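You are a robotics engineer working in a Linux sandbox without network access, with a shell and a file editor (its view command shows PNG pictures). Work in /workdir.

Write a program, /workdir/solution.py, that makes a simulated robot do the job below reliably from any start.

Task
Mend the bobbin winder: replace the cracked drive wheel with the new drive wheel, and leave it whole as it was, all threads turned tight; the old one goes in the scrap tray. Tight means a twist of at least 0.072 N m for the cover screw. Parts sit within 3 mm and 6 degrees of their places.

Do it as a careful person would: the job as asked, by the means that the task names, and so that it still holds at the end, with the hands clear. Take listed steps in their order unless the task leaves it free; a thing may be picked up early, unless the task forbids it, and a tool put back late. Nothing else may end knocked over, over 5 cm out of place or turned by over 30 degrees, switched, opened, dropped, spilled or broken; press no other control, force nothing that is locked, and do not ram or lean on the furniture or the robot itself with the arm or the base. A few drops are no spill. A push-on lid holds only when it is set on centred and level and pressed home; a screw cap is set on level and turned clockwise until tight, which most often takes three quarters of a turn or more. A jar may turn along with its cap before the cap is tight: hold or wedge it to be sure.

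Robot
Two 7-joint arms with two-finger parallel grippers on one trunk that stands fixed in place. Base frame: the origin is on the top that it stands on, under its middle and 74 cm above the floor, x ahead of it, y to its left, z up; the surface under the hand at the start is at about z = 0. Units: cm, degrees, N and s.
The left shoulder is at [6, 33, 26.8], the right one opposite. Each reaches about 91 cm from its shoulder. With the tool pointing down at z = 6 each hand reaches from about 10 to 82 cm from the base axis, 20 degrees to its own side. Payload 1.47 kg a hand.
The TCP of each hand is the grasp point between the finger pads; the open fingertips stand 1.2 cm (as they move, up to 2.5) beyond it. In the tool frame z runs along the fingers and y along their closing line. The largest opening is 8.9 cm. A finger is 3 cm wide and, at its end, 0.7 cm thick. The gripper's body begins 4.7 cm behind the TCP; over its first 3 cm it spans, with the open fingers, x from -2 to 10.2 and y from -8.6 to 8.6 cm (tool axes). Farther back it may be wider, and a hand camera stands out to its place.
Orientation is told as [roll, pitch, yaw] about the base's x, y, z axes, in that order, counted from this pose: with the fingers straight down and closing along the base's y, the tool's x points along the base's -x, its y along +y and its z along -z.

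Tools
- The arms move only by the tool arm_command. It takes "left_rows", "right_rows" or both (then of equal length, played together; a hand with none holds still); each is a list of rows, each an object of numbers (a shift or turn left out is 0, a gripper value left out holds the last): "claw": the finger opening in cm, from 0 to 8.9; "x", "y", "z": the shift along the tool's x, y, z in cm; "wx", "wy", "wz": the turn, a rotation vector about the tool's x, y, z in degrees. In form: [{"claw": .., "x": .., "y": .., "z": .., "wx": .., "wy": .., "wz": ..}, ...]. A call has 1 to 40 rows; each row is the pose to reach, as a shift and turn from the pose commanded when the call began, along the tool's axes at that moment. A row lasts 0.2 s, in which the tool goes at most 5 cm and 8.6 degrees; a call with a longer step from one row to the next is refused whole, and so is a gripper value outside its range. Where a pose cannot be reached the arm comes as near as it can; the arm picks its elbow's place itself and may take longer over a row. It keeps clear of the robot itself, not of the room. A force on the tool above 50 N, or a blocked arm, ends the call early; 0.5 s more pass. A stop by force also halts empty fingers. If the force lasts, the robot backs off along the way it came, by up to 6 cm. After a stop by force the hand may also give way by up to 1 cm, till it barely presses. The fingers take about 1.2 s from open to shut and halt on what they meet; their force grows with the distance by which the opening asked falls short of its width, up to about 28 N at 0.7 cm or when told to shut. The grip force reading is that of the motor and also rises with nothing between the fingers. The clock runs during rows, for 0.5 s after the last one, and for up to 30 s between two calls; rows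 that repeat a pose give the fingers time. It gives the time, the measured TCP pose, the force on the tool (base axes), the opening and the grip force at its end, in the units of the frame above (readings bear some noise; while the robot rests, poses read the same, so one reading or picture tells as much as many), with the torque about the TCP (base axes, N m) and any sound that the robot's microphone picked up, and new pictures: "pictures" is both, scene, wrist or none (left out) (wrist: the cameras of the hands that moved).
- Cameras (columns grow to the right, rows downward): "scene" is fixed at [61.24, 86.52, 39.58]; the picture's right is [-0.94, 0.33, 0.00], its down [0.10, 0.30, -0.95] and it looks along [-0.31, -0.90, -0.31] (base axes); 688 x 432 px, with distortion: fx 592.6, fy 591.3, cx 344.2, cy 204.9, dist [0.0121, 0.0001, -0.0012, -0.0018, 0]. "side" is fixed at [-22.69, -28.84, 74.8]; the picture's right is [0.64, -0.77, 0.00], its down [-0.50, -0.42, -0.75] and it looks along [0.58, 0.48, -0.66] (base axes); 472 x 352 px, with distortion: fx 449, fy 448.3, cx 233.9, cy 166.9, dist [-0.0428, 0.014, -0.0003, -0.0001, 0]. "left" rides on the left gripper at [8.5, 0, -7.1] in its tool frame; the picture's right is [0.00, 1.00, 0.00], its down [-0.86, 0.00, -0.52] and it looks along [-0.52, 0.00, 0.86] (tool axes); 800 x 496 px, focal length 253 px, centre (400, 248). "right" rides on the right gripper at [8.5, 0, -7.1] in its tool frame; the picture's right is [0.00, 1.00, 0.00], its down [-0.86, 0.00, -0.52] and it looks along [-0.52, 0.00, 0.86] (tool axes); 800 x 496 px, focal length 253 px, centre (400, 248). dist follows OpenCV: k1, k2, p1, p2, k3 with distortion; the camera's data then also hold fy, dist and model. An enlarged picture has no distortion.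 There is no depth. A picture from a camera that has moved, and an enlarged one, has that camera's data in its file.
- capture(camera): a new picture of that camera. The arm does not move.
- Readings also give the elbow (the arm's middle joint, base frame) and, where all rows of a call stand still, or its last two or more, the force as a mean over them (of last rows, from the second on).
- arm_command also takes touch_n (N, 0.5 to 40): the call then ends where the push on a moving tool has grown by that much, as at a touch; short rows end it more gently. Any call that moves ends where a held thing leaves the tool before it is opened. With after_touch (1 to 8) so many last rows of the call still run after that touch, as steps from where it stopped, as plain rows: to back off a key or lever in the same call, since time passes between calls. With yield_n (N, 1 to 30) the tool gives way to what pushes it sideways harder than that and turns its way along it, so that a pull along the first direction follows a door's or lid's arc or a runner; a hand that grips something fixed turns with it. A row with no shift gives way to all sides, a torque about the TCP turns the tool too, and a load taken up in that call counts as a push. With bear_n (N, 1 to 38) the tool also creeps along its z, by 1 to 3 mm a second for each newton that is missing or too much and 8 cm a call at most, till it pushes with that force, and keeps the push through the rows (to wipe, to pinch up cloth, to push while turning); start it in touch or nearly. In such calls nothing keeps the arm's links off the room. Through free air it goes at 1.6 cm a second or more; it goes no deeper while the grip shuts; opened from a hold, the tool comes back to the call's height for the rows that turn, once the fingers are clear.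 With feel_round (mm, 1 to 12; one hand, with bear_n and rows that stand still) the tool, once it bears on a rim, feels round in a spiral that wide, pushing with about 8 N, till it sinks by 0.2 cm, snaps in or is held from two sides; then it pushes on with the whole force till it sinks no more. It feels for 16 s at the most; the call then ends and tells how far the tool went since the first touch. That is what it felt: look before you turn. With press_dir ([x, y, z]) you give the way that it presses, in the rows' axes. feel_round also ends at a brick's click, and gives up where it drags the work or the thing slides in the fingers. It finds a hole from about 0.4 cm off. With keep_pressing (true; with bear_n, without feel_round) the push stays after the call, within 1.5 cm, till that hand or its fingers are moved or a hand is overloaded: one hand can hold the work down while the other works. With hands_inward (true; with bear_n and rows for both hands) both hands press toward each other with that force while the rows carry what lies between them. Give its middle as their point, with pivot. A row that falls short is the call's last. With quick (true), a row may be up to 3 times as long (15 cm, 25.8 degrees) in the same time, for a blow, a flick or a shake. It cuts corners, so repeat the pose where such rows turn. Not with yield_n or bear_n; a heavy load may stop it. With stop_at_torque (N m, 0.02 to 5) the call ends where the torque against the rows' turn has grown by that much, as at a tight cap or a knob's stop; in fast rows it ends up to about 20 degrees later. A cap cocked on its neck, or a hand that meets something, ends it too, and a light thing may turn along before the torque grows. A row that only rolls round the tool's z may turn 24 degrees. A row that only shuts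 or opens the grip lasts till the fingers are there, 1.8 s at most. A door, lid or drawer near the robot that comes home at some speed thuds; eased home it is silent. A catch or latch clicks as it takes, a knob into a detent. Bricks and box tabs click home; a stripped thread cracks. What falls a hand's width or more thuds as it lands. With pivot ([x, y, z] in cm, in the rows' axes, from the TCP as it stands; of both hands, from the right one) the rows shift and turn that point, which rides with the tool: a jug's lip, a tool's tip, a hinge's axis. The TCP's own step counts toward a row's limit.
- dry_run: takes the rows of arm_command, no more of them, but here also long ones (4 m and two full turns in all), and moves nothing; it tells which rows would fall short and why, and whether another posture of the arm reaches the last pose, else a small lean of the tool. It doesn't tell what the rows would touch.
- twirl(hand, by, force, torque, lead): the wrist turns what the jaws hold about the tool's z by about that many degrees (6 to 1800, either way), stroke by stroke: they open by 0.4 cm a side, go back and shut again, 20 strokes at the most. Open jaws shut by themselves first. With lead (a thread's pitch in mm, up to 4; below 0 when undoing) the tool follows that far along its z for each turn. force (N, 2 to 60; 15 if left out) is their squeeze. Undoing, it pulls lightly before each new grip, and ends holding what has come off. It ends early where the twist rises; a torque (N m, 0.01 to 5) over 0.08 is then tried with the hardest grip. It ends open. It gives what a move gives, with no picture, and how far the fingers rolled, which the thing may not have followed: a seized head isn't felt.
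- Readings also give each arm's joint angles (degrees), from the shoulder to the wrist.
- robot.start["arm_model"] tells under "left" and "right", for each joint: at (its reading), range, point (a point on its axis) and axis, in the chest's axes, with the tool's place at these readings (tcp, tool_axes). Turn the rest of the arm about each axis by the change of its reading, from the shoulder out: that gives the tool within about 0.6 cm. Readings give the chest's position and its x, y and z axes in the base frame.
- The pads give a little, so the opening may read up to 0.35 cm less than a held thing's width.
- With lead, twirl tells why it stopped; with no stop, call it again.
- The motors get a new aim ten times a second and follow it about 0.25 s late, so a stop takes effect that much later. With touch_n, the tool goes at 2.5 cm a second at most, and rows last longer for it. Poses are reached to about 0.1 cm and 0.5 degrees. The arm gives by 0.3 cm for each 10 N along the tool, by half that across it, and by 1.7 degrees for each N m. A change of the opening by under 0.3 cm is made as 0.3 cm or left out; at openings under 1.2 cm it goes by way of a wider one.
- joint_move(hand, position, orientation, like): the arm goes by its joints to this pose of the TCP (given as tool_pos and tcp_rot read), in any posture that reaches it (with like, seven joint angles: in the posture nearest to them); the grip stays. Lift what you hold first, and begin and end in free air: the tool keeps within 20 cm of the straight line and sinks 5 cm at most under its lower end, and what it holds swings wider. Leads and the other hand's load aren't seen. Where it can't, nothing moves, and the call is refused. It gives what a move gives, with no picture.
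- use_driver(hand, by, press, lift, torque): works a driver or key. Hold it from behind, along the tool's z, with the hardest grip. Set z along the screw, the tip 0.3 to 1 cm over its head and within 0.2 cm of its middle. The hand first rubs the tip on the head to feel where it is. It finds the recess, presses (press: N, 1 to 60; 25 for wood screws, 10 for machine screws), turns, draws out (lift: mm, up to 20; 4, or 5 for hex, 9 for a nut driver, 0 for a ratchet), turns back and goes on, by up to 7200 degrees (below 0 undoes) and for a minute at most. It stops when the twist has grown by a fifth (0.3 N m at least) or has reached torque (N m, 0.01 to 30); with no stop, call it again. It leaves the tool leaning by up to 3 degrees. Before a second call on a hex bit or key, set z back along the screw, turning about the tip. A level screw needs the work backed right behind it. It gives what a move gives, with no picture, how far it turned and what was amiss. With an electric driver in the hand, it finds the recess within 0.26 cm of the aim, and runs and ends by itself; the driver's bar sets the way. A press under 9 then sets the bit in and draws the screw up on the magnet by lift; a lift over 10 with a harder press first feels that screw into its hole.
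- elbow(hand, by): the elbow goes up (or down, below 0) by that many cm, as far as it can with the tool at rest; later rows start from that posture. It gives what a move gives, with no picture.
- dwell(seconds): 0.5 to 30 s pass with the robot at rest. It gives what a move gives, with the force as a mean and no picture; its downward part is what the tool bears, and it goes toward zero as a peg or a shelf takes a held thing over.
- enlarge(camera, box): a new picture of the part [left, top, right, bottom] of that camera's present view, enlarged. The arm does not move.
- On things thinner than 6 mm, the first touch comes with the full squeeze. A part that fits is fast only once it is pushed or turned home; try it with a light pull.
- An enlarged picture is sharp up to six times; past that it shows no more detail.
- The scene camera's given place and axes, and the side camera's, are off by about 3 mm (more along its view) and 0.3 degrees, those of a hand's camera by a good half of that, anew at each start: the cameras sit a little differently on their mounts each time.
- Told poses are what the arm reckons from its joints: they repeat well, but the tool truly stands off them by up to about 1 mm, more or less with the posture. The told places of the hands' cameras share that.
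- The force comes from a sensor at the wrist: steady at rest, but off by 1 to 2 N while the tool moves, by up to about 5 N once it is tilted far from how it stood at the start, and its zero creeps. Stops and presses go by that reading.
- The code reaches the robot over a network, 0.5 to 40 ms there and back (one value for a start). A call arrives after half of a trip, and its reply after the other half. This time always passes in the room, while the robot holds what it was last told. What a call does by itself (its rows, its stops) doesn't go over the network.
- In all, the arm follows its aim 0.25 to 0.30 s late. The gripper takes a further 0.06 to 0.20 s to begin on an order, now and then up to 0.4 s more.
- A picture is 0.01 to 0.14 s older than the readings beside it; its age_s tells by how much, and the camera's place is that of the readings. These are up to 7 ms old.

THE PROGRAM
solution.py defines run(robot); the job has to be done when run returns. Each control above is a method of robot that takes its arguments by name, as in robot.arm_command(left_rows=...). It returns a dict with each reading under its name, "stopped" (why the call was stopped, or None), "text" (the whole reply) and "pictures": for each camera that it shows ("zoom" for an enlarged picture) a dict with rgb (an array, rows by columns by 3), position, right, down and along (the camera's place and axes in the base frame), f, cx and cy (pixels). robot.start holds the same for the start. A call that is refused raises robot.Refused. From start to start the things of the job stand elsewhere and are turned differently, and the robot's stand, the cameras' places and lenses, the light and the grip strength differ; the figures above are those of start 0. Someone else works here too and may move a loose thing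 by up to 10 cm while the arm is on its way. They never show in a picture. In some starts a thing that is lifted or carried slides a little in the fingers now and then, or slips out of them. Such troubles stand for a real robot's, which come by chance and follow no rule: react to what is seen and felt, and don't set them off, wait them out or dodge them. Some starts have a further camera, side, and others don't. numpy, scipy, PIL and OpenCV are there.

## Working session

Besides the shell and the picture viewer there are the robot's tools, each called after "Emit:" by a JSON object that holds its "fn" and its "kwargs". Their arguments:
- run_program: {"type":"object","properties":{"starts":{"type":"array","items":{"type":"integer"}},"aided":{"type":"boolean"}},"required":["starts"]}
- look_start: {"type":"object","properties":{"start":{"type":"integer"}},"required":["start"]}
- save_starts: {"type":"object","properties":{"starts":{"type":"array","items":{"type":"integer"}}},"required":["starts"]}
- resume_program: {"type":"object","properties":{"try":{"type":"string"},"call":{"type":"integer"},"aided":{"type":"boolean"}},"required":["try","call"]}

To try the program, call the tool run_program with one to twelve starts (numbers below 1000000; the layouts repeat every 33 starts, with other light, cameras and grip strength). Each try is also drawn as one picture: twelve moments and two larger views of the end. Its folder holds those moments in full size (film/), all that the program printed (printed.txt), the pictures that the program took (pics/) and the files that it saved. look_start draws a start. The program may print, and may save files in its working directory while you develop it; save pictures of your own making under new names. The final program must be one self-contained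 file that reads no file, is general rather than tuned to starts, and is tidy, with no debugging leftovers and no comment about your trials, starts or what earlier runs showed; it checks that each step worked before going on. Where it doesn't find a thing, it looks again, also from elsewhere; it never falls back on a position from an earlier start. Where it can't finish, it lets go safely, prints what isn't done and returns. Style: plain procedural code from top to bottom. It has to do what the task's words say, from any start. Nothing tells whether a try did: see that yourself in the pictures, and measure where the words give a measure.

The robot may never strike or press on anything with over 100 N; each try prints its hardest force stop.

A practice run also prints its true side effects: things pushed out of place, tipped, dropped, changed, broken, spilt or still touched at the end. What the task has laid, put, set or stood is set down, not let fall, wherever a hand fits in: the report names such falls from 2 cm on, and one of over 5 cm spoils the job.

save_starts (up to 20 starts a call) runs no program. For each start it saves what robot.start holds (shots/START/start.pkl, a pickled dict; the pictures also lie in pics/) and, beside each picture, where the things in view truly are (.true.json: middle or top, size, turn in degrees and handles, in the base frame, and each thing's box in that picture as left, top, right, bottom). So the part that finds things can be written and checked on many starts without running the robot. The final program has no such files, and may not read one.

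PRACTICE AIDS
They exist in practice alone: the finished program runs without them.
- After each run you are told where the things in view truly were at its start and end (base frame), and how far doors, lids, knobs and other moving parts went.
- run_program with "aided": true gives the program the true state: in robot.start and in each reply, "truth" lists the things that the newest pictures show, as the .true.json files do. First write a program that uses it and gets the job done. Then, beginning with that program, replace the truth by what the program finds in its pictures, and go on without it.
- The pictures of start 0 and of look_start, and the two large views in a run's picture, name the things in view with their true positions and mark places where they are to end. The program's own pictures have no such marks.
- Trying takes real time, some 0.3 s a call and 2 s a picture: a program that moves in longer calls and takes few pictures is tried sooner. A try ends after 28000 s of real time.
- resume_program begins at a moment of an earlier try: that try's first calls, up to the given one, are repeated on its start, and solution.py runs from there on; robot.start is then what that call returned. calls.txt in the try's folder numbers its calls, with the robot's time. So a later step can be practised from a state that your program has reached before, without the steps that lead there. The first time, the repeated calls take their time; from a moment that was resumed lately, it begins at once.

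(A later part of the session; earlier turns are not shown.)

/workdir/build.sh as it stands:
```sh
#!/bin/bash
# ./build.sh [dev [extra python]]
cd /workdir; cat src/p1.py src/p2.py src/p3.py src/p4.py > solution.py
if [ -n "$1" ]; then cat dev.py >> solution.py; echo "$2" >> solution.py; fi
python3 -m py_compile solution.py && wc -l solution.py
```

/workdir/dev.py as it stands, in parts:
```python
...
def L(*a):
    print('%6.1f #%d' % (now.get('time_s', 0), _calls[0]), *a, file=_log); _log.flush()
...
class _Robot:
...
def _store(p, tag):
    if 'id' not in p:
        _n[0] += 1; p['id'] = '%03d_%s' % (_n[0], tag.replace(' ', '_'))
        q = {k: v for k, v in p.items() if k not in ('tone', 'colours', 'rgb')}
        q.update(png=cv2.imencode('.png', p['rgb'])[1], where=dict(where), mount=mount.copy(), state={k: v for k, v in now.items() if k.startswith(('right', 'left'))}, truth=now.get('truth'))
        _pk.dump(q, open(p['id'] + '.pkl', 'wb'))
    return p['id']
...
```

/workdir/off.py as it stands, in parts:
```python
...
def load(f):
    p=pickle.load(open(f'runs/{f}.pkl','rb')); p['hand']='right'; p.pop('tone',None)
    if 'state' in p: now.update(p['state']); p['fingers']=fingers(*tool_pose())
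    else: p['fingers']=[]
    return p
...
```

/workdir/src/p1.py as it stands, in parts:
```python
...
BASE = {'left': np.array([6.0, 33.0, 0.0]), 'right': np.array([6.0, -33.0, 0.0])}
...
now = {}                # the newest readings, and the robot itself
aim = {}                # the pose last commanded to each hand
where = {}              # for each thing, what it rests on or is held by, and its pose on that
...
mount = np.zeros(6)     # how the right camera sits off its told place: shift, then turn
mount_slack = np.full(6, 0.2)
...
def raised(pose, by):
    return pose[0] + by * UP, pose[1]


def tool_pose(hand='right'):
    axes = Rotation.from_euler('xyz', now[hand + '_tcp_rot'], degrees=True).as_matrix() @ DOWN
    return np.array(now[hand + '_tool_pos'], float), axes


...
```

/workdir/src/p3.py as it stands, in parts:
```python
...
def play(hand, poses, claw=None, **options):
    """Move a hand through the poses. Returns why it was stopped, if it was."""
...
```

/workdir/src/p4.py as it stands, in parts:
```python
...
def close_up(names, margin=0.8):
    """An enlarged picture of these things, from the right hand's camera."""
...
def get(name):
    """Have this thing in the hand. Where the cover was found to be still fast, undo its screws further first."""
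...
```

```bash
cd /workdir && cat src/p2.py; cat sc.py lg.sh st.sh ed.py; ls runs | tail -20
```

```text
# ---------------------------------------------------------------- finding things by colour

def camera(picture, change=0):
    """The camera of a picture; the right one is corrected by what is known of its mount."""
    offset = (mount + change) * (picture['hand'] == 'right')
    u, _, vt = np.linalg.svd(np.column_stack([picture['right'], picture['down'], picture['along']]))
    axes = u @ vt
    return dict(eye=picture['position'] + axes @ offset[:3], axes=axes @ turn(offset[3:]), f=picture['f'],
                middle=np.array([picture['cx'], picture['cy']]) - 0.5, size=picture['rgb'].shape[1::-1])


def project(cam, points):
    d = (points - cam['eye']) @ cam['axes']
    return cam['middle'] + cam['f'] * d[..., :2] / np.maximum(d[..., 2:], 1e-3)


def sample(image, pixels, border=cv2.BORDER_REPLICATE):
    flat = np.clip(pixels, -9, 9999).astype(np.float32).reshape(len(pixels), -1, 2)
    values = cv2.remap(image, flat, None, cv2.INTER_LINEAR, borderMode=border)
    return values.reshape(pixels.shape[:-1] + image.shape[2:])


def colours(picture):
    """How much each pixel is of each named colour, judged against the green of the table."""
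    if 'colours' not in picture:
        r, g, b = np.log(cv2.GaussianBlur(picture['rgb'].astype(np.float32), (0, 0), 0.8) + 3).transpose(2, 0, 1)
        u, v = r - g, b - g
        counts, us, vs = np.histogram2d(u[g > 3.5], v[g > 3.5], 40, [[-0.44, -0.04]] * 2)
        counts = cv2.GaussianBlur(counts, (0, 0), 1.5)
        peaks = (counts == cv2.dilate(counts, np.ones((7, 7)))) * counts
        i, j = np.unravel_index((peaks * us[:-1, None] ** 4 * vs[:-1] ** 2).argmax(), counts.shape)
        u, v = u - np.float32(us[i] + 0.005), v - np.float32(vs[j] + 0.005)
        off = np.hypot(u, v)
        light = g - (np.median(g[off < 0.04]) if (off < 0.04).any() else np.median(g))

        def above(x, limit, soft):
            return np.clip((x - limit) / soft + 0.5, 0, 1)
        picture['colours'] = {
            'table': above(-off, -0.085, 0.06),
            'dark': above(-light, 0.45, 0.4) * above(-u, -0.4, 0.1),
            'cream': above(-np.hypot(u - 0.2, v - 0.04), -0.1, 0.06) * above(light, -0.1, 0.3),
            'grey': above(-np.hypot(u - 0.12, v - 0.17), -0.11, 0.06),
            'red': above(u, 0.5, 0.2) * above(v, -0.16, 0.1),
            'wood': above(u, 0.34, 0.1) * above(-v, 0.05, 0.08) * above(v, -0.65, 0.2),
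            'yellow': above(-v, 0.35, 0.2) * above(-u, -0.5, 0.1),
            'blue': above(v - u, 0.45, 0.2)}
    return picture['colours']


def grid(middle, reach, step):
    """Places on the table within a square around the middle."""
    line = np.arange(-round(reach / step), round(reach / step) + 1) * step
    x, y = np.meshgrid(middle[0] + line, middle[1] + line, indexing='ij')
    return np.dstack([x, y, 0 * x])


def plan(pictures, kind, places):
    """How much each place shows a colour in any of the pictures, or with 'not', in none."""
    found = np.max([sample(colours(picture)[kind.split()[-1]], project(camera(picture), places), cv2.BORDER_CONSTANT)
                    for picture in pictures], axis=0)
    return 1 - found if kind.startswith('not') else found


def box_distance(local, middle, half):
    d = np.abs(local[..., :2] - middle) - half
    return np.linalg.norm(np.maximum(d, 0), axis=-1) + np.minimum(d.max(-1), 0)


def search(pictures, name, middle, reach, floor=0.0):
    """The best match of a thing's colour patches near the middle, as (score, pose)."""
    size = max(np.hypot(*np.abs(mid) + half) + far for _, _, mid, half, _, far in SIGNS[name])
    step = float(np.clip(size / 26, 0.2, 1.0))
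    places, stamp = grid(middle, reach + size, step), grid(ROUND, size, step)
    maps = [plan(pictures, kind, places + (floor + z) * UP) for kind, z, *_ in SIGNS[name]]
    near = np.hypot(places[..., 0] - middle[0], places[..., 1] - middle[1]) < reach
    best = -1.0, None
    for yaw in HEADINGS.get(name, [0]):
        score = near.astype(np.float32)
        for found, (_, _, mid, half, inner, outer) in zip(maps, SIGNS[name]):
            d = box_distance(stamp @ spin(yaw), mid, half)
            patch = np.clip(np.minimum(d - inner, outer - d) / step + 0.5, 0, 1).astype(np.float32)
            score *= cv2.filter2D(found, -1, patch / patch.sum())
        k = np.unravel_index(score.argmax(), score.shape)
        if score[k] > best[0]:
            best = float(score[k]), (places[k] + floor * UP, spin(yaw))
    return best


# ---------------------------------------------------------------- measuring things by their edges

def outline(solid, eye):
    """Points on a solid's edges, with the edges' directions."""
    points, along = [np.zeros((0, 3))], [np.zeros((0, 3))]
    for r, z, n in solid.get('rings', ()):
        a = np.linspace(0, 2 * np.pi, n, endpoint=False)
        points.append(np.c_[r * np.cos(a), r * np.sin(a), np.full(n, z)])
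        along.append(np.c_[-np.sin(a), np.cos(a), np.zeros(n)])
    ex, ey, _ = (eye - solid['at']) @ solid['axes']
    for r, z0, z1, n in solid.get('sides', ()):
        for side in (-1, 1):
            a = np.arctan2(ey, ex) + side * np.arccos(r / max(r, np.hypot(ex, ey)))
            points.append(np.c_[np.full(n, r * np.cos(a)), np.full(n, r * np.sin(a)), np.linspace(z0, z1, n)])
            along.append(np.tile(UP, (n, 1)))
    if solid.get('edges'):
        (x0, y0, z0), (x1, y1, z1) = solid['low'], solid['high']
        corners = [(x0, y0), (x1, y0), (x1, y1), (x0, y1)]
        for i, corner in enumerate(corners):
            for a, b, n in (((*corners[i - 1], z1), (*corner, z1), 30 if i % 2 else 24),
                            ((*corners[i - 1], z0), (*corner, z0), 14), ((*corner, z0), (*corner, z1), 5)):
                points.append(np.linspace(a, b, n + 2)[1:-1])
                along.append(np.tile(unit(np.subtract(b, a)), (n, 1)))
    return solid['at'] + np.vstack(points) @ solid['axes'].T, np.vstack(along) @ solid['axes'].T


def outlines(names, eye, changes=()):
    """The edge points of these things, with their directions and the name of the thing for each."""
    parts = [(*outline(solid, eye), name)
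             for name in names if name in SHAPE for solid in SHAPE[name](*pose_of(name, changes))]
    points, along, owners = zip(*parts)
    return np.vstack(points), np.vstack(along), np.repeat(owners, [len(part) for part in points])


def inside(solid, points):
    q = (points - solid['at']) @ solid['axes']
    if 'profile' in solid:
        r, z = solid['profile'].T
        return np.hypot(q[..., 0], q[..., 1]) < np.interp(q[..., 2], z, r, 0, 0) - 0.004
    return np.all((q > solid['low'] + 0.004) & (q < solid['high'] - 0.004), axis=-1)


def visible(solids, points, cam):
    depths = np.r_[np.arange(0.03, 1, 0.04), np.arange(1, 4, 0.08), np.arange(4, 18, 0.25)]
    rays = points[:, None] + unit(cam['eye'] - points)[:, None] * depths[:, None]
    pixels = project(cam, points)
    clear = np.all((pixels > 4) & (pixels < np.array(cam['size']) - 5), axis=1)
    for solid in solids:
        clear[clear] = ~inside(solid, rays[clear]).any(1)
    return clear


def tone(picture):
    """The smoothed picture, with its dark parts brought up. Also notes how grainy it is."""
    if 'tone' not in picture:
        smooth = cv2.GaussianBlur(np.sqrt(picture['rgb'].astype(np.float32) / 255 + 0.01), (0, 0), 0.9)
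        picture['tone'] = smooth
        picture['grain'] = float(np.median(np.linalg.norm(smooth[2::5, ::5] - smooth[:-2:5, ::5], axis=-1)) / 2)
    return picture['tone']


def nearest_edges(picture, pixels, tangents, reach):
    """For each pixel, how far across its edge the picture has one, and how clear that one is."""
    normals = tangents @ [[0, 1], [-1, 0]]
    d = np.arange(-reach - 1, reach + 1.01, 0.5)
    line = pixels[:, None, None] + d[:, None, None] * normals[:, None, None]
    values = sample(tone(picture), line + np.array([[-2], [0], [2]]) * tangents[:, None, None]).mean(2)
    d, slope = d[3:-3], np.linalg.norm(values[:, 4:] - values[:, :-4], axis=-1) / 2
    before, here, after = slope[:, :-2], slope[:, 1:-1], slope[:, 2:]
    peak = (here >= before) & (here > after)
    k = np.arange(len(pixels)), np.argmax(peak * np.sqrt(here) * np.exp(-0.8 * (d / reach) ** 2), axis=1)
    shift = 0.25 * (after[k] - before[k]) / (np.abs(2 * here[k] - before[k] - after[k]) + 1e-9)
    clearness = peak[k] * np.clip((here[k] - picture['grain']) / 0.016, 0, 1) ** 2
    return d[k[1]] + np.clip(shift, -0.25, 0.25), clearness, normals


def motions(name, points, owners, cam, changes):
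    """How the edge points move, as the camera sees them, with each of a thing's six freedoms."""
    if name == 'mount':
        origin, frame, share = cam['eye'], cam['axes'], -1
    else:
        origin, frame = pose_of(name, changes)[0], pose_of(where[name][0], changes)[1]
        share = np.isin(owners, family(name))[:, None]
    return ([share * axis + 0 * points for axis in frame.T]
            + [share * np.cross(np.radians(axis), points - origin) for axis in frame.T])


def fit(pictures, slacks, start=ZERO, reaches=(0.35, 0.2, 0.12, 0.07, 0.04)):
    """Adjust the poses of things until their edges lie on those of the pictures.

    slacks tells for each thing how far it may be off in shift and turn; start is a first shift for
    the first of them. Returns the changes, and for each thing the share of its edges that was found.
    """
    names = [name for name in slacks if name != 'mount']
    prior = (np.concatenate(list(slacks.values())) + 1e-4) ** -2
    x = np.r_[start, np.zeros(len(prior) - 3)]
    changes = dict(zip(slacks, x.reshape(-1, 6)))
    for reach in reaches:
        solids = [solid for name in where if name in SHAPE for solid in SHAPE[name](*pose_of(name, changes))]
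        rows = []
        for picture in pictures:
            cam = camera(picture, changes.get('mount', 0))
            points, along, owners = outlines(names, cam['eye'], changes)
            clear = visible(solids + picture['fingers'], points, cam)
            if clear.sum() < 10:
                return changes, dict.fromkeys(names + ['all'], 0.0)
            points, along, owners = points[clear], along[clear], owners[clear]
            pixels = project(cam, points)
            tangents = unit(project(cam, points + 0.01 * along) - pixels + 1e-9)
            window = max(3, round(reach * cam['f'] / np.linalg.norm(points.mean(0) - cam['eye'])))
            gap, weight, normals = nearest_edges(picture, pixels, tangents, window)
            moves = np.array([move for name in slacks for move in motions(name, points, owners, cam, changes)])
            slopes = ((project(cam, points + 1e-3 * moves) - pixels) * normals).sum(-1).T / 1e-3
            rows.append((slopes, gap, weight, owners))
        slopes, gaps, weights, owners = map(np.concatenate, zip(*rows))
        step = 0 * x
        for scale in np.geomspace(window, max(0.8, window / 5), 6):
            w = weights / (1 + ((gaps - slopes @ step) / scale) ** 2) ** 2 / (4 * scale ** 2)
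            step = np.linalg.solve(slopes.T @ (slopes * w[:, None]) + np.diag(prior), slopes.T @ (w * gaps) - prior * x)
        x += step
    found = (weights > 0.03) & (np.abs(gaps - slopes @ step) < 1.5)
    shares = {name: found[owners == name].sum() / max(12, np.sum(owners == name)) for name in names}
    return changes, dict(shares, all=found.sum() / max(40, len(found)))


def best_shift(picture, name, shifts, changes=()):
    """The shift that lays a small thing's edges best on the picture's, and by what factor it stands out."""
    cam = camera(picture)
    points, along, _ = outlines([name], cam['eye'], changes)
    clear = visible(SHAPE[name](*pose_of(name, changes)), points, cam)
    if clear.sum() < 10:
        raise Mishap(f'the {name} is out of sight')
    points, along = points[clear], along[clear]
    across = unit(project(cam, points + 0.01 * along) - project(cam, points)) @ [[0, 1], [-1, 0]]
    pixels = project(cam, points + shifts[:, None])
    slopes = np.linalg.norm(sample(tone(picture), pixels + across) - sample(tone(picture), pixels - across), axis=-1)
    scores = np.sqrt(slopes).mean(1)
    return shifts[scores.argmax()], scores.max() / np.median(scores)


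def adopt(changes):
    for name, change in changes.items():
        if name == 'mount':
            mount[:] += change
        else:
            support, at, axes = where[name]
            where[name] = support, at + change[:3], turn(change[3:]) @ axes


import sys,re,numpy as np
run,t0,t1=sys.argv[1],float(sys.argv[2]),float(sys.argv[3])
ref=None;out=[]
for l in open(f'runs/{run}/log.txt'):
    try:t=float(l.split()[0])
    except: continue
    if not t0<=t<=t1 or ' OFF ' in l: continue
    c=l.split()[1]
    if 'STEP' in l or 'MISHAP' in l: print(' '.join(l.split())[:90]); continue
    if 'measured winder' in l or '  truth' in l:
        print(t,c,'MEAS' if 'meas' in l else 'TRUE',*re.findall(r"(?:True|False) (\[.*?\] \S+ \[.*?\])",l),*[x.replace(',','') for x in re.findall(r"ver screw', (.*?)\)",l)]); ref=None; continue
    if '_driver [0. 0. 0.]' in l: print('   hold',l.split()[3],re.search(r"'all': (\S+)}",l)[1],*[' '.join(x.replace(',','').split()) for x in re.findall(r"array\((.*?)\)",l)]); continue
    m=re.search(r" r (\d+) .*\] \[([^,]*), ([^,]*), ([^\]]*)\] F \[([^\]]*)\] T (\S+) w (\S+) el (\S+) J7 (\S+).*array\(\[([^\]]*)\]\)\)(.*)",l)
    if m:
        p=np.array([float(x) for x in m[10].split(',')]);F=[round(float(x)) for x in m[5].split(',')]
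        if p[2]>11: continue
        if ref is None: ref=p; print('   ref',p)
        print(f"{t:.0f} {c} n{m[1]} J{m[9]} e{m[8]} F{F[0]},{F[1]},{F[2]} T{m[6]} {100*(p[0]-ref[0]):.0f},{100*(p[1]-ref[1]):.0f} z{p[2]}",m[11].split("['hard")[0].strip()[:40])
#!/bin/bash
# lg.sh run_start from_time to_time [width]
awk -v a=$2 -v b=$3 '$1+0>=a && $1+0<=b' runs/$1/log.txt | grep -v ' OFF ' | sed -e "s/{'quick': True}/Q/; s/array//g; s/'//g; s/  */ /g; s/, / /g; s/\[ /[/g; s/first screw/s1/g; s/second screw/s2/g; s/(right hand): //" | cut -c1-${4:-190}
#!/bin/bash
# compact: time call rows opts F T w held
./lg.sh $1 $2 $3 300 | sed -E 's/^ *([0-9.]+) (#[0-9]+) r ([0-9]+) (Q|\{[^}]*\})? ?\[[^]]*\] \[[^ ]* [^ ]* ([^]]*)\] F (\[[^]]*\]) T ([^ ]*) w ([^ ]*) el [^ ]* J7 [^ ]* (\(held \((\[[^]]*\])\)\))?/\1 \2 \3 \4 y\5 F\6 T\7 w\8 \9/; s/\(held \(//; s/\)\)//; s/stopped in row//; s/quick: True //; s/stop_at_torque/sat/; s/touch_n: /t/' | cut -c1-${4:-130}
def sub(f,*pairs):
    s=open(f).read()
    for a,b in zip(pairs[::2],pairs[1::2]):
        assert s.count(a)==1,(f,s.count(a),a)
        s=s.replace(a,b)
    open(f,'w').write(s)
def func(f,name,new):
    import re
    s=open(f).read(); i=s.index('\ndef '+name+'(')+1
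    m=re.search(r'\n\n\n(?=\S)|\n\n\n\Z',s[i:]); j=i+m.start() if m else len(s)
    open(f,'w').write(s[:i]+new.strip('\n')+s[j:] if new else s[:i]+s[j+3:])
029_start2
030_start8
031_start2
032_start10
032_start13
032_start2
032_start5
033_start10
034_start1
034_start11
034_start12
034_start14
034_start15
034_start16
034_start18
034_start3
034_start4
034_start6
034_start7
034_start9
```

```bash
cd /workdir && cat exp5.py; grep -n "#34[0-9]\|#35[0-9]" runs/034_start18/log.txt | grep -v OFF | sed -e "s/array//g; s/'//g; s/  */ /g; s/, / /g" | cut -c1-260 | head -40
```

```text
def _load(f):
    p = _pk.load(open('/workdir/runs/' + f, 'rb')); where.update(p['where']); mount[:] = p['mount']; mount_slack[:] = 0
    for h in BASE: aim[h] = tool_pose(h)
def _see(tag, names):
    _store(close_up(names), tag); L('EXP', tag, _truth(['cover screw', 'wheel cover']))
def run(robot):
    now.update(robot.start, robot=_Robot(robot))
    _load('028_start2/019_driver.pkl'); now['twist at rest'] = 0
    aim['right'] = raised(aim['right'], -0.34)
    _see('pressed', ['second screw'])
    for dz in (0.3, 0.15, 0.15, 0.15, 0.15, 0.25):
        play('right', [raised(aim['right'], dz)]); _see('up', ['second screw'])
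284: 374.0 #340 POSTS [ 0. 0.02 -0.14] [-0.03 -0.14 -0.17] [1.97 1.94] [0 0]
285: 375.0 #341 r 1 [28.15 -20.98 9.65] [0.0 -0.1 -105.1] F [-0.1 -0.2 -1.0] T -0.01 w 5.81 el 54 J7 -45 (held ([ 28.18 -21.  6.59])) [hardest press of base trunk or arm so far: 60 N stops so far: 3]
286: 375.0 #342 fit 053_winder [0. 0. 0.] {winder: 0.92 body: 1.0 cover: 0.93 all: 0.94} (winder ([-0.05 -0.08 0.02 -0.23 0.02 -0.1 ])) (cover ([-0.01 -0.01 0.01 -0.07 -0.01 -0.03]))
287: 375.0 #344 POSTS [ 0.07 0.12 -0.1 ] [ 0.02 -0.05 -0.14] [2. 1.93] [0 0]
288: 376.4 #345 r 3 {touch_n: 3} [28.14 -20.97 9.4] [0.0 -0.1 -105.0] F [0.1 0.0 -1.0] T -0.01 w 5.81 el 54 J7 -45 (held ([ 28.17 -20.99 6.34])) [hardest press of base trunk or arm so far: 60 N stops so far: 3]
289: 376.4 #346 fit 056_winder [0. 0. 0.] {winder: 0.94 body: 0.91 cover: 0.89 all: 0.9} (winder ([-0.04 -0.08 0.01 -0.05 -0.05 -0.1 ])) (cover ([-0.03 -0.  0.01 -0.03 -0.01 0.05]))
290: 376.4 #348 POSTS [0.07 0.11 0.12] [ 0.06 -0.05 0.11] [1.85 1.9 ] [0 0]
291: 378.0 #349 r 4 {touch_n: 12} [28.15 -20.99 8.75] [0.0 -0.1 -105.1] F [-0.1 -0.1 -0.9] T 0.0 w 5.81 el 55 J7 -45 (held ([ 28.18 -21.01 5.69])) [hardest press of base trunk or arm so far: 60 N stops so far: 3]
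292: 379.4 #350 r 3 {touch_n: 7} [28.19 -20.92 8.61] [0.0 -0.2 -105.1] F [-0.6 0.2 0.4] T -0.01 w 5.81 el 55 J7 -45 (held ([ 28.22 -20.94 5.55])) stopped in row 3 (right hand): TOUCH [hardest press of base trunk or arm so far: 60 N stops so far: 3]
293: 380.7 #351 r 1 [28.19 -20.93 8.61] [0.0 -0.2 -105.1] F [-0.2 0.1 -0.2] T 0.0 w 8.04 el 55 J7 -45 [hardest press of base trunk or arm so far: 60 N stops so far: 3]
294: 381.6 #352 r 2 [28.19 -20.98 15.01] [0.1 -0.1 -105.1] F [-0.3 0.1 -0.1] T -0.01 w 8.04 el 52 J7 -45 [hardest press of base trunk or arm so far: 60 N stops so far: 3]
295: 381.6 #353 fit 059_cover [0. 0. 0.] {cover: 0.9 all: 0.9} (cover ([-0.01 0.05 0.02 0.11 0.14 0.22]))
296: 381.6 #353 STEP driver tighten (first screw,)
297: 383.5 #356 r 6 {quick: True} [24.06 -46.92 20.73] [-0.5 -0.3 151.0] F [-0.1 -0.2 -0.2] T -0.01 w 5.04 el 49 J7 2 [hardest press of base trunk or arm so far: 60 N stops so far: 3]
298: 383.5 #357 fit 060_stand [0. 0. 0.] {stand: 0.93 driver: 0.32 all: 0.72} (stand ([-0.03 -0.03 0.  -0.  0.  0.02])) (driver ([ 0.01 -0.  -0.  -0.29 -0.15 -0. ]))
299: 383.5 #357 measured stand True [ 23.92 -46.94 0.03] -89.3 [9.25 9.25] []
300: 384.4 #359 r 1 {quick: True} [24.08 -46.91 20.63] [0.3 -0.4 151.1] F [0.2 0.1 -0.6] T -0.01 w 5.04 el 49 J7 2 [hardest press of base trunk or arm so far: 60 N stops so far: 3]
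```

```bash
cd /workdir && grep -n "#26[0-9] " runs/034_start7/log.txt | grep -v OFF | sed -e "s/array//g; s/'//g; s/  */ /g; s/, / /g" | cut -c1-200; grep -n "#35[0-5] " runs/034_start14/log.txt | grep -v OFF | sed -e "s/array//g; s/'//g; s/  */ /g; s/, / /g" | cut -c1-200; python3 - <<'E'
import pickle
p=pickle.load(open('/workdir/runs/034_start18/056_winder.pkl','rb'))
for t in p['truth']: print(t)
E
tail -3 runs/034_start18/calls.txt; sed -n 346,350p runs/034_start18/calls.txt | cut -c1-200
```

```text
217: 366.5 #260 r 1 [31.86 -12.98 9.66] [0.3 0.0 155.0] F [-0.2 -0.4 0.0] T 0.02 w 5.83 el 57 J7 60 (held ([ 31.89 -13.01 6.57])) 
218: 366.5 #261 fit 038_winder [0. 0. 0.] {winder: 1.0 body: 1.0 cover: 0.93 all: 0.95} (winder ([-0.02 0.08 -0.02 0.06 0.03 0.03])) (cover ([-0.02 0.  -0.01 0.02 -0.04 0.01]))
219: 366.5 #263 POSTS [ 0.1 -0.02 -0.19] [-0.06 0.09 -0.18] [1.83 1.94] [0 0]
220: 368.1 #264 r 4 {touch_n: 3} [31.89 -12.98 9.32] [0.3 0.0 155.0] F [-0.5 -0.3 -0.3] T 0.02 w 5.83 el 56 J7 60 (held ([ 31.92 -13.01 6.23])) 
221: 368.1 #265 fit 041_winder [0. 0. 0.] {winder: 0.96 body: 1.0 cover: 0.93 all: 0.94} (winder ([-0.02 0.07 -0.01 0.06 0.07 0.04])) (cover ([-0.03 0.  -0.01 0.03 -0.04 0. ]))
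222: 368.1 #267 POSTS [ 0.1 -0.03 0.16] [-0.06 0.08 0.16] [1.8 1.95] [0 0]
223: 369.5 #268 r 3 {touch_n: 12} [31.86 -13.0 9.09] [0.3 -0.1 155.1] F [0.6 0.5 -2.3] T 0.08 w 5.83 el 57 J7 60 (held ([ 31.88 -13.02 6. ])) stopped in row 3 (right hand): TOUCH 
224: 370.9 #269 r 4 {touch_n: 7} [31.95 -12.9 8.56] [0.2 0.3 155.0] F [-1.6 -0.8 4.8] T -0.02 w 5.83 el 56 J7 61 (held ([ 31.99 -12.93 5.47])) 
300: 469.1 #350 fit 055_winder [0. 0. 0.] {winder: 0.92 body: 1.0 cover: 0.97 all: 0.96} (winder ([-0.03 -0.05 0.01 -0.17 0.13 0.02])) (cover ([-0.05 0.03 -0.02 -0.01 -0.  -0.02]))
301: 469.1 #352 POSTS [ 0.13 -0.03 0.19] [-0.02 -0.04 0.18] [1.58 1.81] [0 0]
302: 470.9 #353 r 4 {touch_n: 12} [20.51 -8.49 8.65] [0.0 -0.1 177.7] F [-0.5 0.2 -1.1] T 0.0 w 5.8 el 56 J7 56 (held ([20.5  -8.48 5.61])) 
303: 472.1 #354 r 3 {touch_n: 7} [20.53 -8.45 8.58] [0.0 0.0 177.7] F [-0.9 0.0 -0.4] T 0.01 w 5.8 el 56 J7 56 (held ([20.53 -8.44 5.54])) stopped in row 3 (right hand): TOUCH 
304: 473.3 #355 r 1 [20.53 -8.57 8.59] [0.0 0.0 177.7] F [-0.6 0.0 -0.9] T 0.01 w 8.03 el 56 J7 56 
{'name': 'bobbin winder', 'centre': [27.3, -23.9, 5.5], 'size': [20.0, 12.0, 11.0], 'yaw': -105.0, 'tilt': 0, 'foot_top_z': [0.0, 11.0]}
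{'name': 'new drive wheel', 'centre': [28.1, -21.0, 6.9], 'size': [4.4, 4.4, 2.1], 'yaw': -34.0, 'tilt': 0, 'foot_top_z': [5.8, 7.9]}
{'name': 'wheel cover', 'centre': [28.1, -21.0, 7.8], 'size': [10.8, 5.8, 2.9], 'yaw': -105.0, 'tilt': 0, 'foot_top_z': [6.3, 9.2]}
{'name': 'bobbin', 'centre': [33.1, -8.1, 0.6], 'size': [2.6, 2.4, 1.1], 'yaw': -85.0, 'tilt': 0, 'foot_top_z': [0.0, 1.1]}
{'name': 'cover screw', 'centre': [29.2, -16.8, 8.8], 'size': [0.9, 0.9, 1.6], 'yaw': 64.0, 'tilt': 0, 'foot_top_z': [8.0, 9.6]}
{'name': 'cover screw', 'centre': [26.9, -25.3, 8.8], 'size': [0.9, 0.9, 1.6], 'yaw': 53.0, 'tilt': 0, 'foot_top_z': [8.0, 9.6]}
{'name': 'bobbin collar', 'centre': [36.2, -47.2, 0.5], 'size': [3.0, 2.9, 0.9], 'yaw': -57.0, 'tilt': 0, 'foot_top_z': [0.0, 0.9]}
{'name': 'cracked drive wheel', 'centre': [21.0, -2.6, 1.5], 'size': [4.4, 4.4, 2.1], 'yaw': -95.0, 'tilt': 0, 'foot_top_z': [0.4, 2.5]}
{'name': 'scrap', 'top': [20.9, -2.6, 0.4], 'size': [10.4, 8.4], 'yaw': 34.0}
{'name': 'leaflet', 'centre': [49.9, -17.9, 13.3], 'size': [42.0, 19.3, 26.5], 'yaw': -90.0, 'tilt': 0, 'foot_top_z': [0.0, 26.5]}
{'name': 'scrap tray', 'centre': [20.9, -2.6, 1.1], 'size': [11.0, 9.0, 2.2], 'yaw': 34.0, 'tilt': 0, 'foot_top_z': [0.0, 2.2]}
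{'name': 'cross screwdriver', 'centre': [23.6, -46.7, 7.8], 'size': [2.6, 2.6, 14.6], 'yaw': -134.0, 'tilt': 4, 'foot_top_z': [0.4, 15.2]}
758 767.8 s arm_command
759 767.8 s enlarge
760 771.6 s arm_command
346 376.4 s enlarge
347 376.6 s enlarge
348 376.7 s enlarge
349 378.0 s arm_command
350 379.4 s arm_command
```

```bash
cd /workdir && cat > exp6.py <<'E'
def _load(f):
    p = _pk.load(open('/workdir/runs/' + f, 'rb')); where.update(p['where']); mount[:] = p['mount']; mount_slack[:] = 0
    for h in BASE: aim[h] = tool_pose(h)
def _see(tag, names):
    _store(close_up(names), tag); L('EXP', tag, [(t['centre'], t['yaw'], t['tilt'], t['foot_top_z']) for t in now['truth'] if t['name'] in ('cover screw',)])
def run(robot):
    now.update(robot.start, robot=_Robot(robot))
    x = now['right_tool_pos'][0]
    _load('034_start18/056_winder.pkl' if 27 < x < 29 else '034_start7/041_winder.pkl' if x > 30 else '034_start14/055_winder.pkl')
    _see('start', ['cover'])
    for k in range(14):
        play('right', [raised(aim['right'], -0.06)]); _see('dn', ['cover'])
E
./build.sh dev "$(cat exp6.py)"
```

```text
1530 solution.py
```

Emit:
{"fn": "resume_program", "kwargs": {"try": "034_start18", "call": 348, "aided": true}}

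```text
start 18: the program ran to its end; ended at 387 s after 29 calls; force stops 0; side effects: bw hood is still touched; picture: runs/035_start18/film.png
truly, at the start (base frame, cm): bobbin winder middle [27.3, -23.9, 5.5], turned -105.0 degrees; new drive wheel middle [9.7, -16.5, 1.1], turned -28.0 degrees; wheel cover middle [28.1, -21.0, 6.9], turned -105.0 degrees; bobbin middle [28.1, -21.0, 10.0], turned -105.0 degrees; cover screw middle [29.3, -16.8, 8.0], turned -105.0 degrees; cover screw middle [26.9, -25.3, 8.0], turned -105.0 degrees; bobbin collar middle [28.1, -21.0, 9.0], turned -105.0 degrees; scrap top [20.9, -2.6, 0.4], turned 34.0 degrees; cross screwdriver middle [24.0, -46.9, 7.8], turned -89.0 degrees; leaflet middle [49.9, -17.9, 13.3], turned -90.0 degrees; scrap tray middle [20.9, -2.6, 1.1], turned 34.0 degrees
truly, at the end (base frame, cm): bobbin winder middle [27.3, -23.9, 5.5], turned -105.0 degrees; new drive wheel middle [28.1, -21.0, 6.9], turned -34.0 degrees; wheel cover middle [28.2, -21.0, 7.0], turned -105.0 degrees; bobbin middle [33.1, -8.1, 0.6], turned -85.0 degrees; cover screw middle [29.3, -16.8, 8.5], turned 64.0 degrees; cover screw middle [26.9, -25.3, 8.5], turned 53.0 degrees; bobbin collar middle [36.2, -47.2, 0.5], turned -57.0 degrees; cracked drive wheel middle [21.0, -2.6, 1.5], turned -95.0 degrees; scrap top [20.9, -2.6, 0.4], turned 34.0 degrees; leaflet middle [49.9, -17.9, 13.3], turned -90.0 degrees; scrap tray middle [20.9, -2.6, 1.1], turned 34.0 degrees; cross screwdriver middle [23.6, -46.7, 7.8], turned -134.0 degrees
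```

```bash
cd /workdir && ./lg.sh 035_start18 0 999 200 | sed -e 's/\[hardest.*//; s/el .* (held//' 
```

```text
 376.7 #1 EXP start [([29.2 -16.8 8.8] 64.0 0 [8.0 9.6]) ([26.9 -25.3 8.8] 53.0 0 [8.0 9.6])]
 377.5 #2 r 1 [28.16 -20.97 9.42] [0.0 -0.1 -105.0] F [-0.3 -0.2 -1.0] T -0.01 w 5.81  ([28.19 -20.99 6.36])) 
 377.5 #3 EXP dn [([29.2 -16.8 8.8] 64.0 0 [8.0 9.6]) ([26.9 -25.3 8.8] 53.0 0 [8.0 9.6])]
 378.2 #4 r 1 [28.15 -20.94 9.3] [0.0 -0.1 -105.1] F [-0.2 0.1 -1.1] T -0.01 w 5.81  ([28.18 -20.96 6.24])) 
 378.2 #5 EXP dn [([29.2 -16.8 8.7] 64.0 0 [7.9 9.5]) ([26.9 -25.3 8.7] 53.0 0 [7.9 9.5])]
 379.0 #6 r 1 [28.15 -20.94 9.31] [0.0 -0.1 -105.1] F [0.0 -0.1 -0.8] T 0.0 w 5.81  ([28.18 -20.96 6.25])) 
 379.0 #7 EXP dn [([29.2 -16.8 8.7] 64.0 0 [7.9 9.5]) ([26.9 -25.3 8.7] 53.0 0 [7.9 9.5])]
 379.7 #8 r 1 [28.16 -20.97 9.15] [0.0 -0.1 -105.1] F [-0.1 0.2 -1.2] T 0.0 w 5.81  ([28.19 -20.99 6.09])) 
 379.7 #9 EXP dn [([29.2 -16.8 8.6] 64.0 0 [7.8 9.4]) ([26.9 -25.3 8.6] 53.0 0 [7.8 9.4])]
 380.5 #10 r 1 [28.16 -20.97 9.16] [0.0 -0.1 -105.1] F [0.0 0.1 -1.0] T 0.0 w 5.81  ([28.19 -20.99 6.1 ])) 
 380.5 #11 EXP dn [([29.2 -16.8 8.6] 64.0 0 [7.8 9.4]) ([26.9 -25.3 8.6] 53.0 0 [7.8 9.4])]
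 381.2 #12 r 1 [28.14 -20.96 9.07] [0.0 -0.1 -105.1] F [-0.1 0.0 -1.3] T -0.02 w 5.81  ([28.17 -20.98 6.01])) 
 381.2 #13 EXP dn [([29.3 -16.8 8.5] 64.0 0 [7.7 9.3]) ([26.9 -25.3 8.5] 53.0 0 [7.7 9.3])]
 382.0 #14 r 1 [28.14 -20.97 9.07] [0.0 -0.1 -105.1] F [-0.4 0.1 -1.2] T 0.0 w 5.81  ([28.17 -20.99 6.01])) 
 382.0 #15 EXP dn [([29.3 -16.8 8.5] 64.0 0 [7.7 9.3]) ([26.9 -25.3 8.5] 53.0 0 [7.7 9.3])]
 382.8 #16 r 1 [28.15 -20.98 8.9] [0.0 -0.1 -105.1] F [-0.3 -0.1 -1.0] T -0.01 w 5.81  ([28.18 -21.  5.84])) 
 382.8 #17 EXP dn [([29.3 -16.8 8.5] 64.0 0 [7.7 9.3]) ([26.9 -25.3 8.5] 53.0 0 [7.7 9.3])]
 383.5 #18 r 1 [28.16 -20.98 8.91] [0.0 -0.1 -105.0] F [-0.5 -0.1 -1.0] T -0.01 w 5.81  ([28.19 -21.  5.85])) 
 383.5 #19 EXP dn [([29.3 -16.8 8.5] 64.0 0 [7.7 9.3]) ([26.9 -25.3 8.5] 53.0 0 [7.7 9.3])]
 384.2 #20 r 1 [28.14 -20.96 8.81] [0.0 -0.1 -105.0] F [-0.4 0.0 -1.3] T -0.01 w 5.81  ([28.17 -20.98 5.75])) 
 384.2 #21 EXP dn [([29.3 -16.8 8.5] 64.0 0 [7.7 9.3]) ([26.9 -25.3 8.5] 53.0 0 [7.7 9.3])]
 385.0 #22 r 1 [28.15 -20.96 8.83] [0.0 -0.1 -105.1] F [0.0 -0.1 -1.0] T 0.0 w 5.81  ([28.18 -20.98 5.77])) 
 385.0 #23 EXP dn [([29.3 -16.8 8.5] 64.0 0 [7.7 9.3]) ([26.9 -25.3 8.5] 53.0 0 [7.7 9.3])]
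 385.8 #24 r 1 [28.14 -20.96 8.7] [0.0 -0.1 -105.1] F [-0.4 0.0 -1.0] T 0.0 w 5.81  ([28.17 -20.98 5.64])) 
 385.8 #25 EXP dn [([29.3 -16.8 8.5] 64.0 0 [7.7 9.3]) ([26.9 -25.3 8.5] 53.0 0 [7.7 9.3])]
 386.5 #26 r 1 [28.13 -20.96 8.71] [0.0 -0.1 -105.0] F [-0.2 0.2 -0.9] T 0.0 w 5.81  ([28.16 -20.98 5.65])) 
 386.5 #27 EXP dn [([29.3 -16.8 8.5] 64.0 0 [7.7 9.3]) ([26.9 -25.3 8.5] 53.0 0 [7.7 9.3])]
 387.3 #28 r 1 [28.16 -20.98 8.61] [0.0 -0.2 -105.1] F [-0.1 0.3 0.2] T 0.0 w 5.81  ([28.19 -21.  5.55])) 
 387.3 #29 EXP dn [([29.3 -16.8 8.5] 64.0 0 [7.7 9.3]) ([26.9 -25.3 8.5] 53.0 0 [7.7 9.3])]
```

```bash
cd /workdir && cat > pk.py <<'E'
import sys,pickle,cv2,numpy as np
ims=[]
for f in sys.argv[1:]:
    p=pickle.load(open('/workdir/runs/'+f+'.pkl','rb')); im=cv2.imdecode(p['png'],1)[...,::-1].copy()
    cv2.putText(im,f,(5,20),0,.6,(0,0,255),2); ims.append(im)
    print(f,[(t['name'][-6:],t['centre'],t['yaw'],t['tilt']) for t in p.get('truth') or [] if t['name'] in('cover screw','wheel cover')])
if len(ims)>1 and len(ims)%2: ims.append(0*ims[0])
out=ims[0] if len(ims)==1 else np.vstack([np.hstack(ims[i:i+2]) for i in range(0,len(ims),2)])
cv2.imwrite('/tmp/v.png',out)
E
ls runs/034_start7 | sed -n 55,75p | tr '\n' ' '; ls runs/034_start14 | grep "^05[5-9]"; python3 pk.py 034_start18/059_cover 034_start7/044_cover 034_start14/058_cover 034_start14/055_winder
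```

```text
031_new_wheel.fit0 031_new_wheel.pkl 032_cover.fit0 032_cover.pkl 033_winder.fit0 033_winder.pkl 034_cover.fit0 034_cover.fit1 034_cover.pkl 035_winder.fit0 035_winder.pkl 036_first_screw.pkl 037_second_screw.pkl 038_winder.fit0 038_winder.pkl 039_first_screw.pkl 040_second_screw.pkl 041_winder.fit0 041_winder.pkl 042_first_screw.pkl 043_second_screw.pkl 055_winder.fit0
055_winder.pkl
056_first_screw.pkl
057_second_screw.pkl
058_cover.fit0
058_cover.pkl
059_stand.fit0
059_stand.pkl
034_start18/059_cover [(' cover', [28.2, -21.0, 7.0], -105.0, 0), (' screw', [29.2, -16.8, 8.5], 59.0, 0), (' screw', [26.7, -25.4, 8.7], 97.0, 53)]
034_start7/044_cover [(' cover', [31.9, -12.9, 7.0], -24.0, 0), (' screw', [27.8, -10.8, 8.7], 45.0, 52), (' screw', [35.9, -14.7, 8.5], 83.0, 0)]
034_start14/058_cover [(' cover', [20.5, -8.5, 7.0], -2.0, 0), (' screw', [15.8, -7.7, 8.0], 128.0, 1), (' screw', [24.9, -8.8, 8.5], -71.0, 0)]
034_start14/055_winder [(' cover', [20.5, -8.5, 7.7], -2.0, 0), (' screw', [16.0, -8.3, 8.7], 92.0, 0), (' screw', [24.9, -8.7, 8.8], -84.0, 0)]
```

View /tmp/v.png

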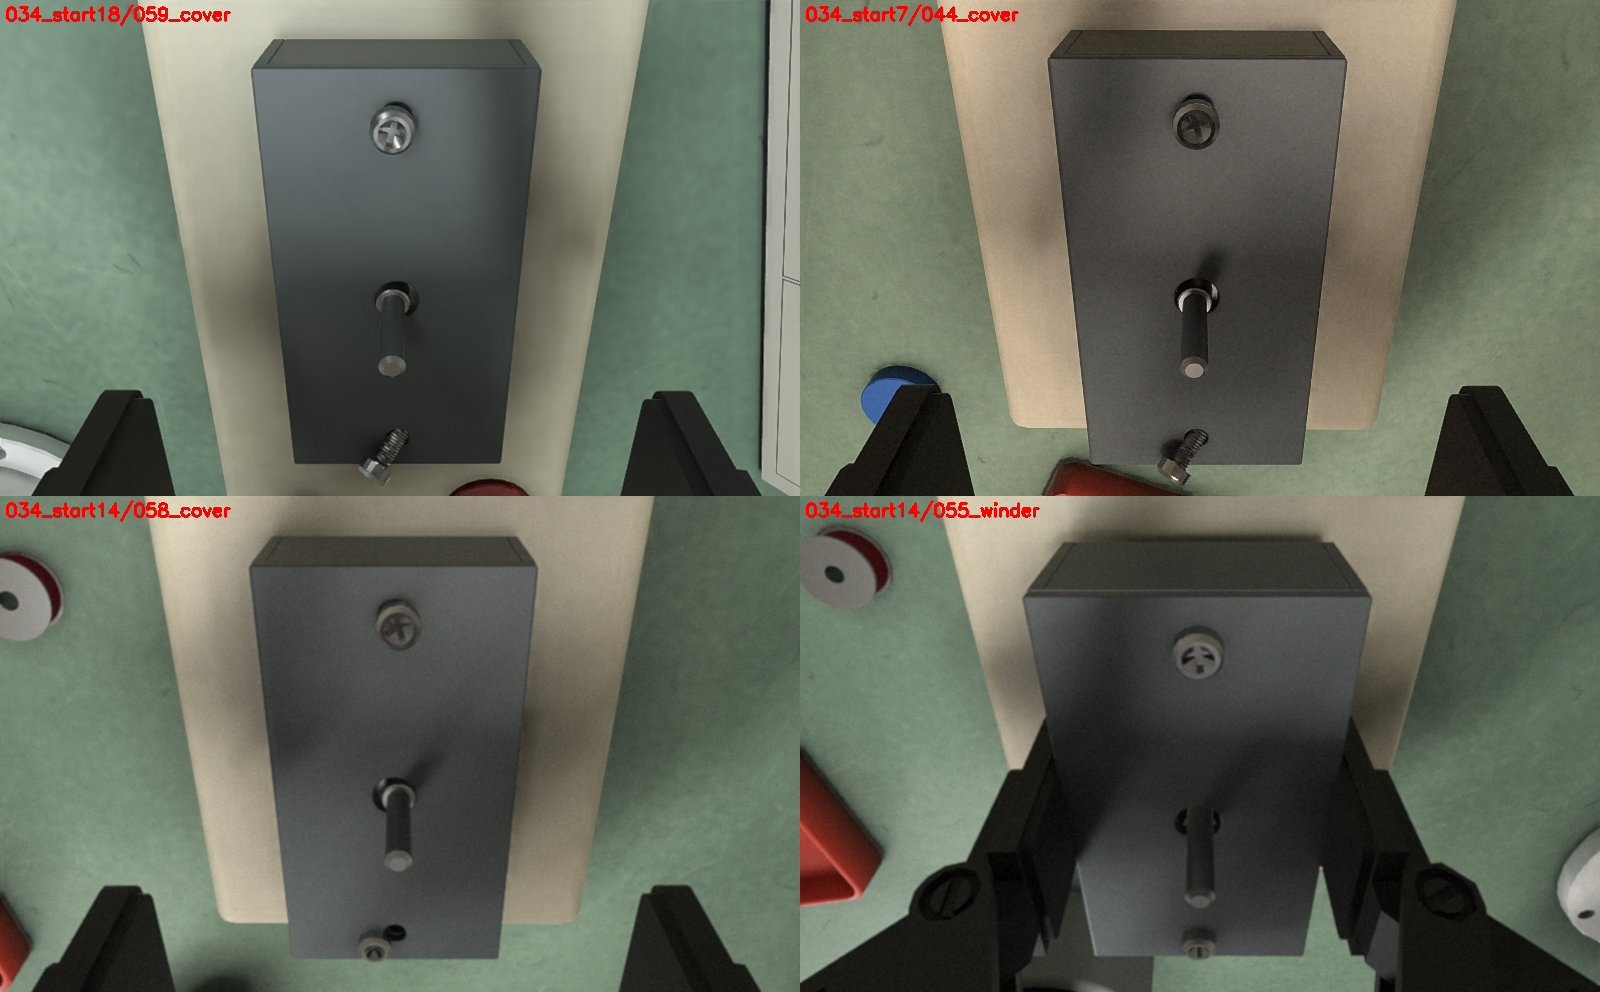

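```bash
cd /workdir && python3 - <<'E'
s=open('exp6.py').read()
i=s.index("    for k in range(14)")
open('exp6h.py','w').write(s[:i])
E
./build.sh dev "$(cat exp6h.py)
    move(raised(aim['right'], -0.7), shift=0.2, touch_n=12); _see('a', ['cover'])
    move(raised(aim['right'], -0.45), shift=0.2, touch_n=7); _see('b', ['cover'])
    attach('cover','winder'); set_claw(8); _see('c', ['cover'])
    move(raised(aim['right'], 6.4)); _see('d', ['cover'])
"
```

```text
1533 solution.py
```

Emit:
{"fn": "resume_program", "kwargs": {"try": "034_start18", "call": 348, "aided": true}}

```text
start 18: the program ran to its end; ended at 382 s after 9 calls; force stops 0; side effects: none; picture: runs/036_start18/film.png
truly, at the start (base frame, cm): bobbin winder middle [27.3, -23.9, 5.5], turned -105.0 degrees; new drive wheel middle [9.7, -16.5, 1.1], turned -28.0 degrees; wheel cover middle [28.1, -21.0, 6.9], turned -105.0 degrees; bobbin middle [28.1, -21.0, 10.0], turned -105.0 degrees; cover screw middle [29.3, -16.8, 8.0], turned -105.0 degrees; cover screw middle [26.9, -25.3, 8.0], turned -105.0 degrees; bobbin collar middle [28.1, -21.0, 9.0], turned -105.0 degrees; scrap top [20.9, -2.6, 0.4], turned 34.0 degrees; cross screwdriver middle [24.0, -46.9, 7.8], turned -89.0 degrees; leaflet middle [49.9, -17.9, 13.3], turned -90.0 degrees; scrap tray middle [20.9, -2.6, 1.1], turned 34.0 degrees
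truly, at the end (base frame, cm): bobbin winder middle [27.3, -23.9, 5.5], turned -105.0 degrees; new drive wheel middle [28.1, -21.0, 6.9], turned -33.0 degrees; wheel cover middle [28.2, -21.0, 7.0], turned -105.0 degrees; bobbin middle [33.1, -8.1, 0.6], turned -85.0 degrees; cover screw middle [29.2, -16.8, 8.5], turned 59.0 degrees; cover screw middle [26.7, -25.4, 8.7], turned 97.0 degrees; bobbin collar middle [36.2, -47.2, 0.5], turned -57.0 degrees; cracked drive wheel middle [21.0, -2.6, 1.5], turned -95.0 degrees; scrap top [20.9, -2.6, 0.4], turned 34.0 degrees; leaflet middle [49.9, -17.9, 13.3], turned -90.0 degrees; scrap tray middle [20.9, -2.6, 1.1], turned 34.0 degrees; cross screwdriver middle [23.6, -46.7, 7.8], turned -134.0 degrees
```

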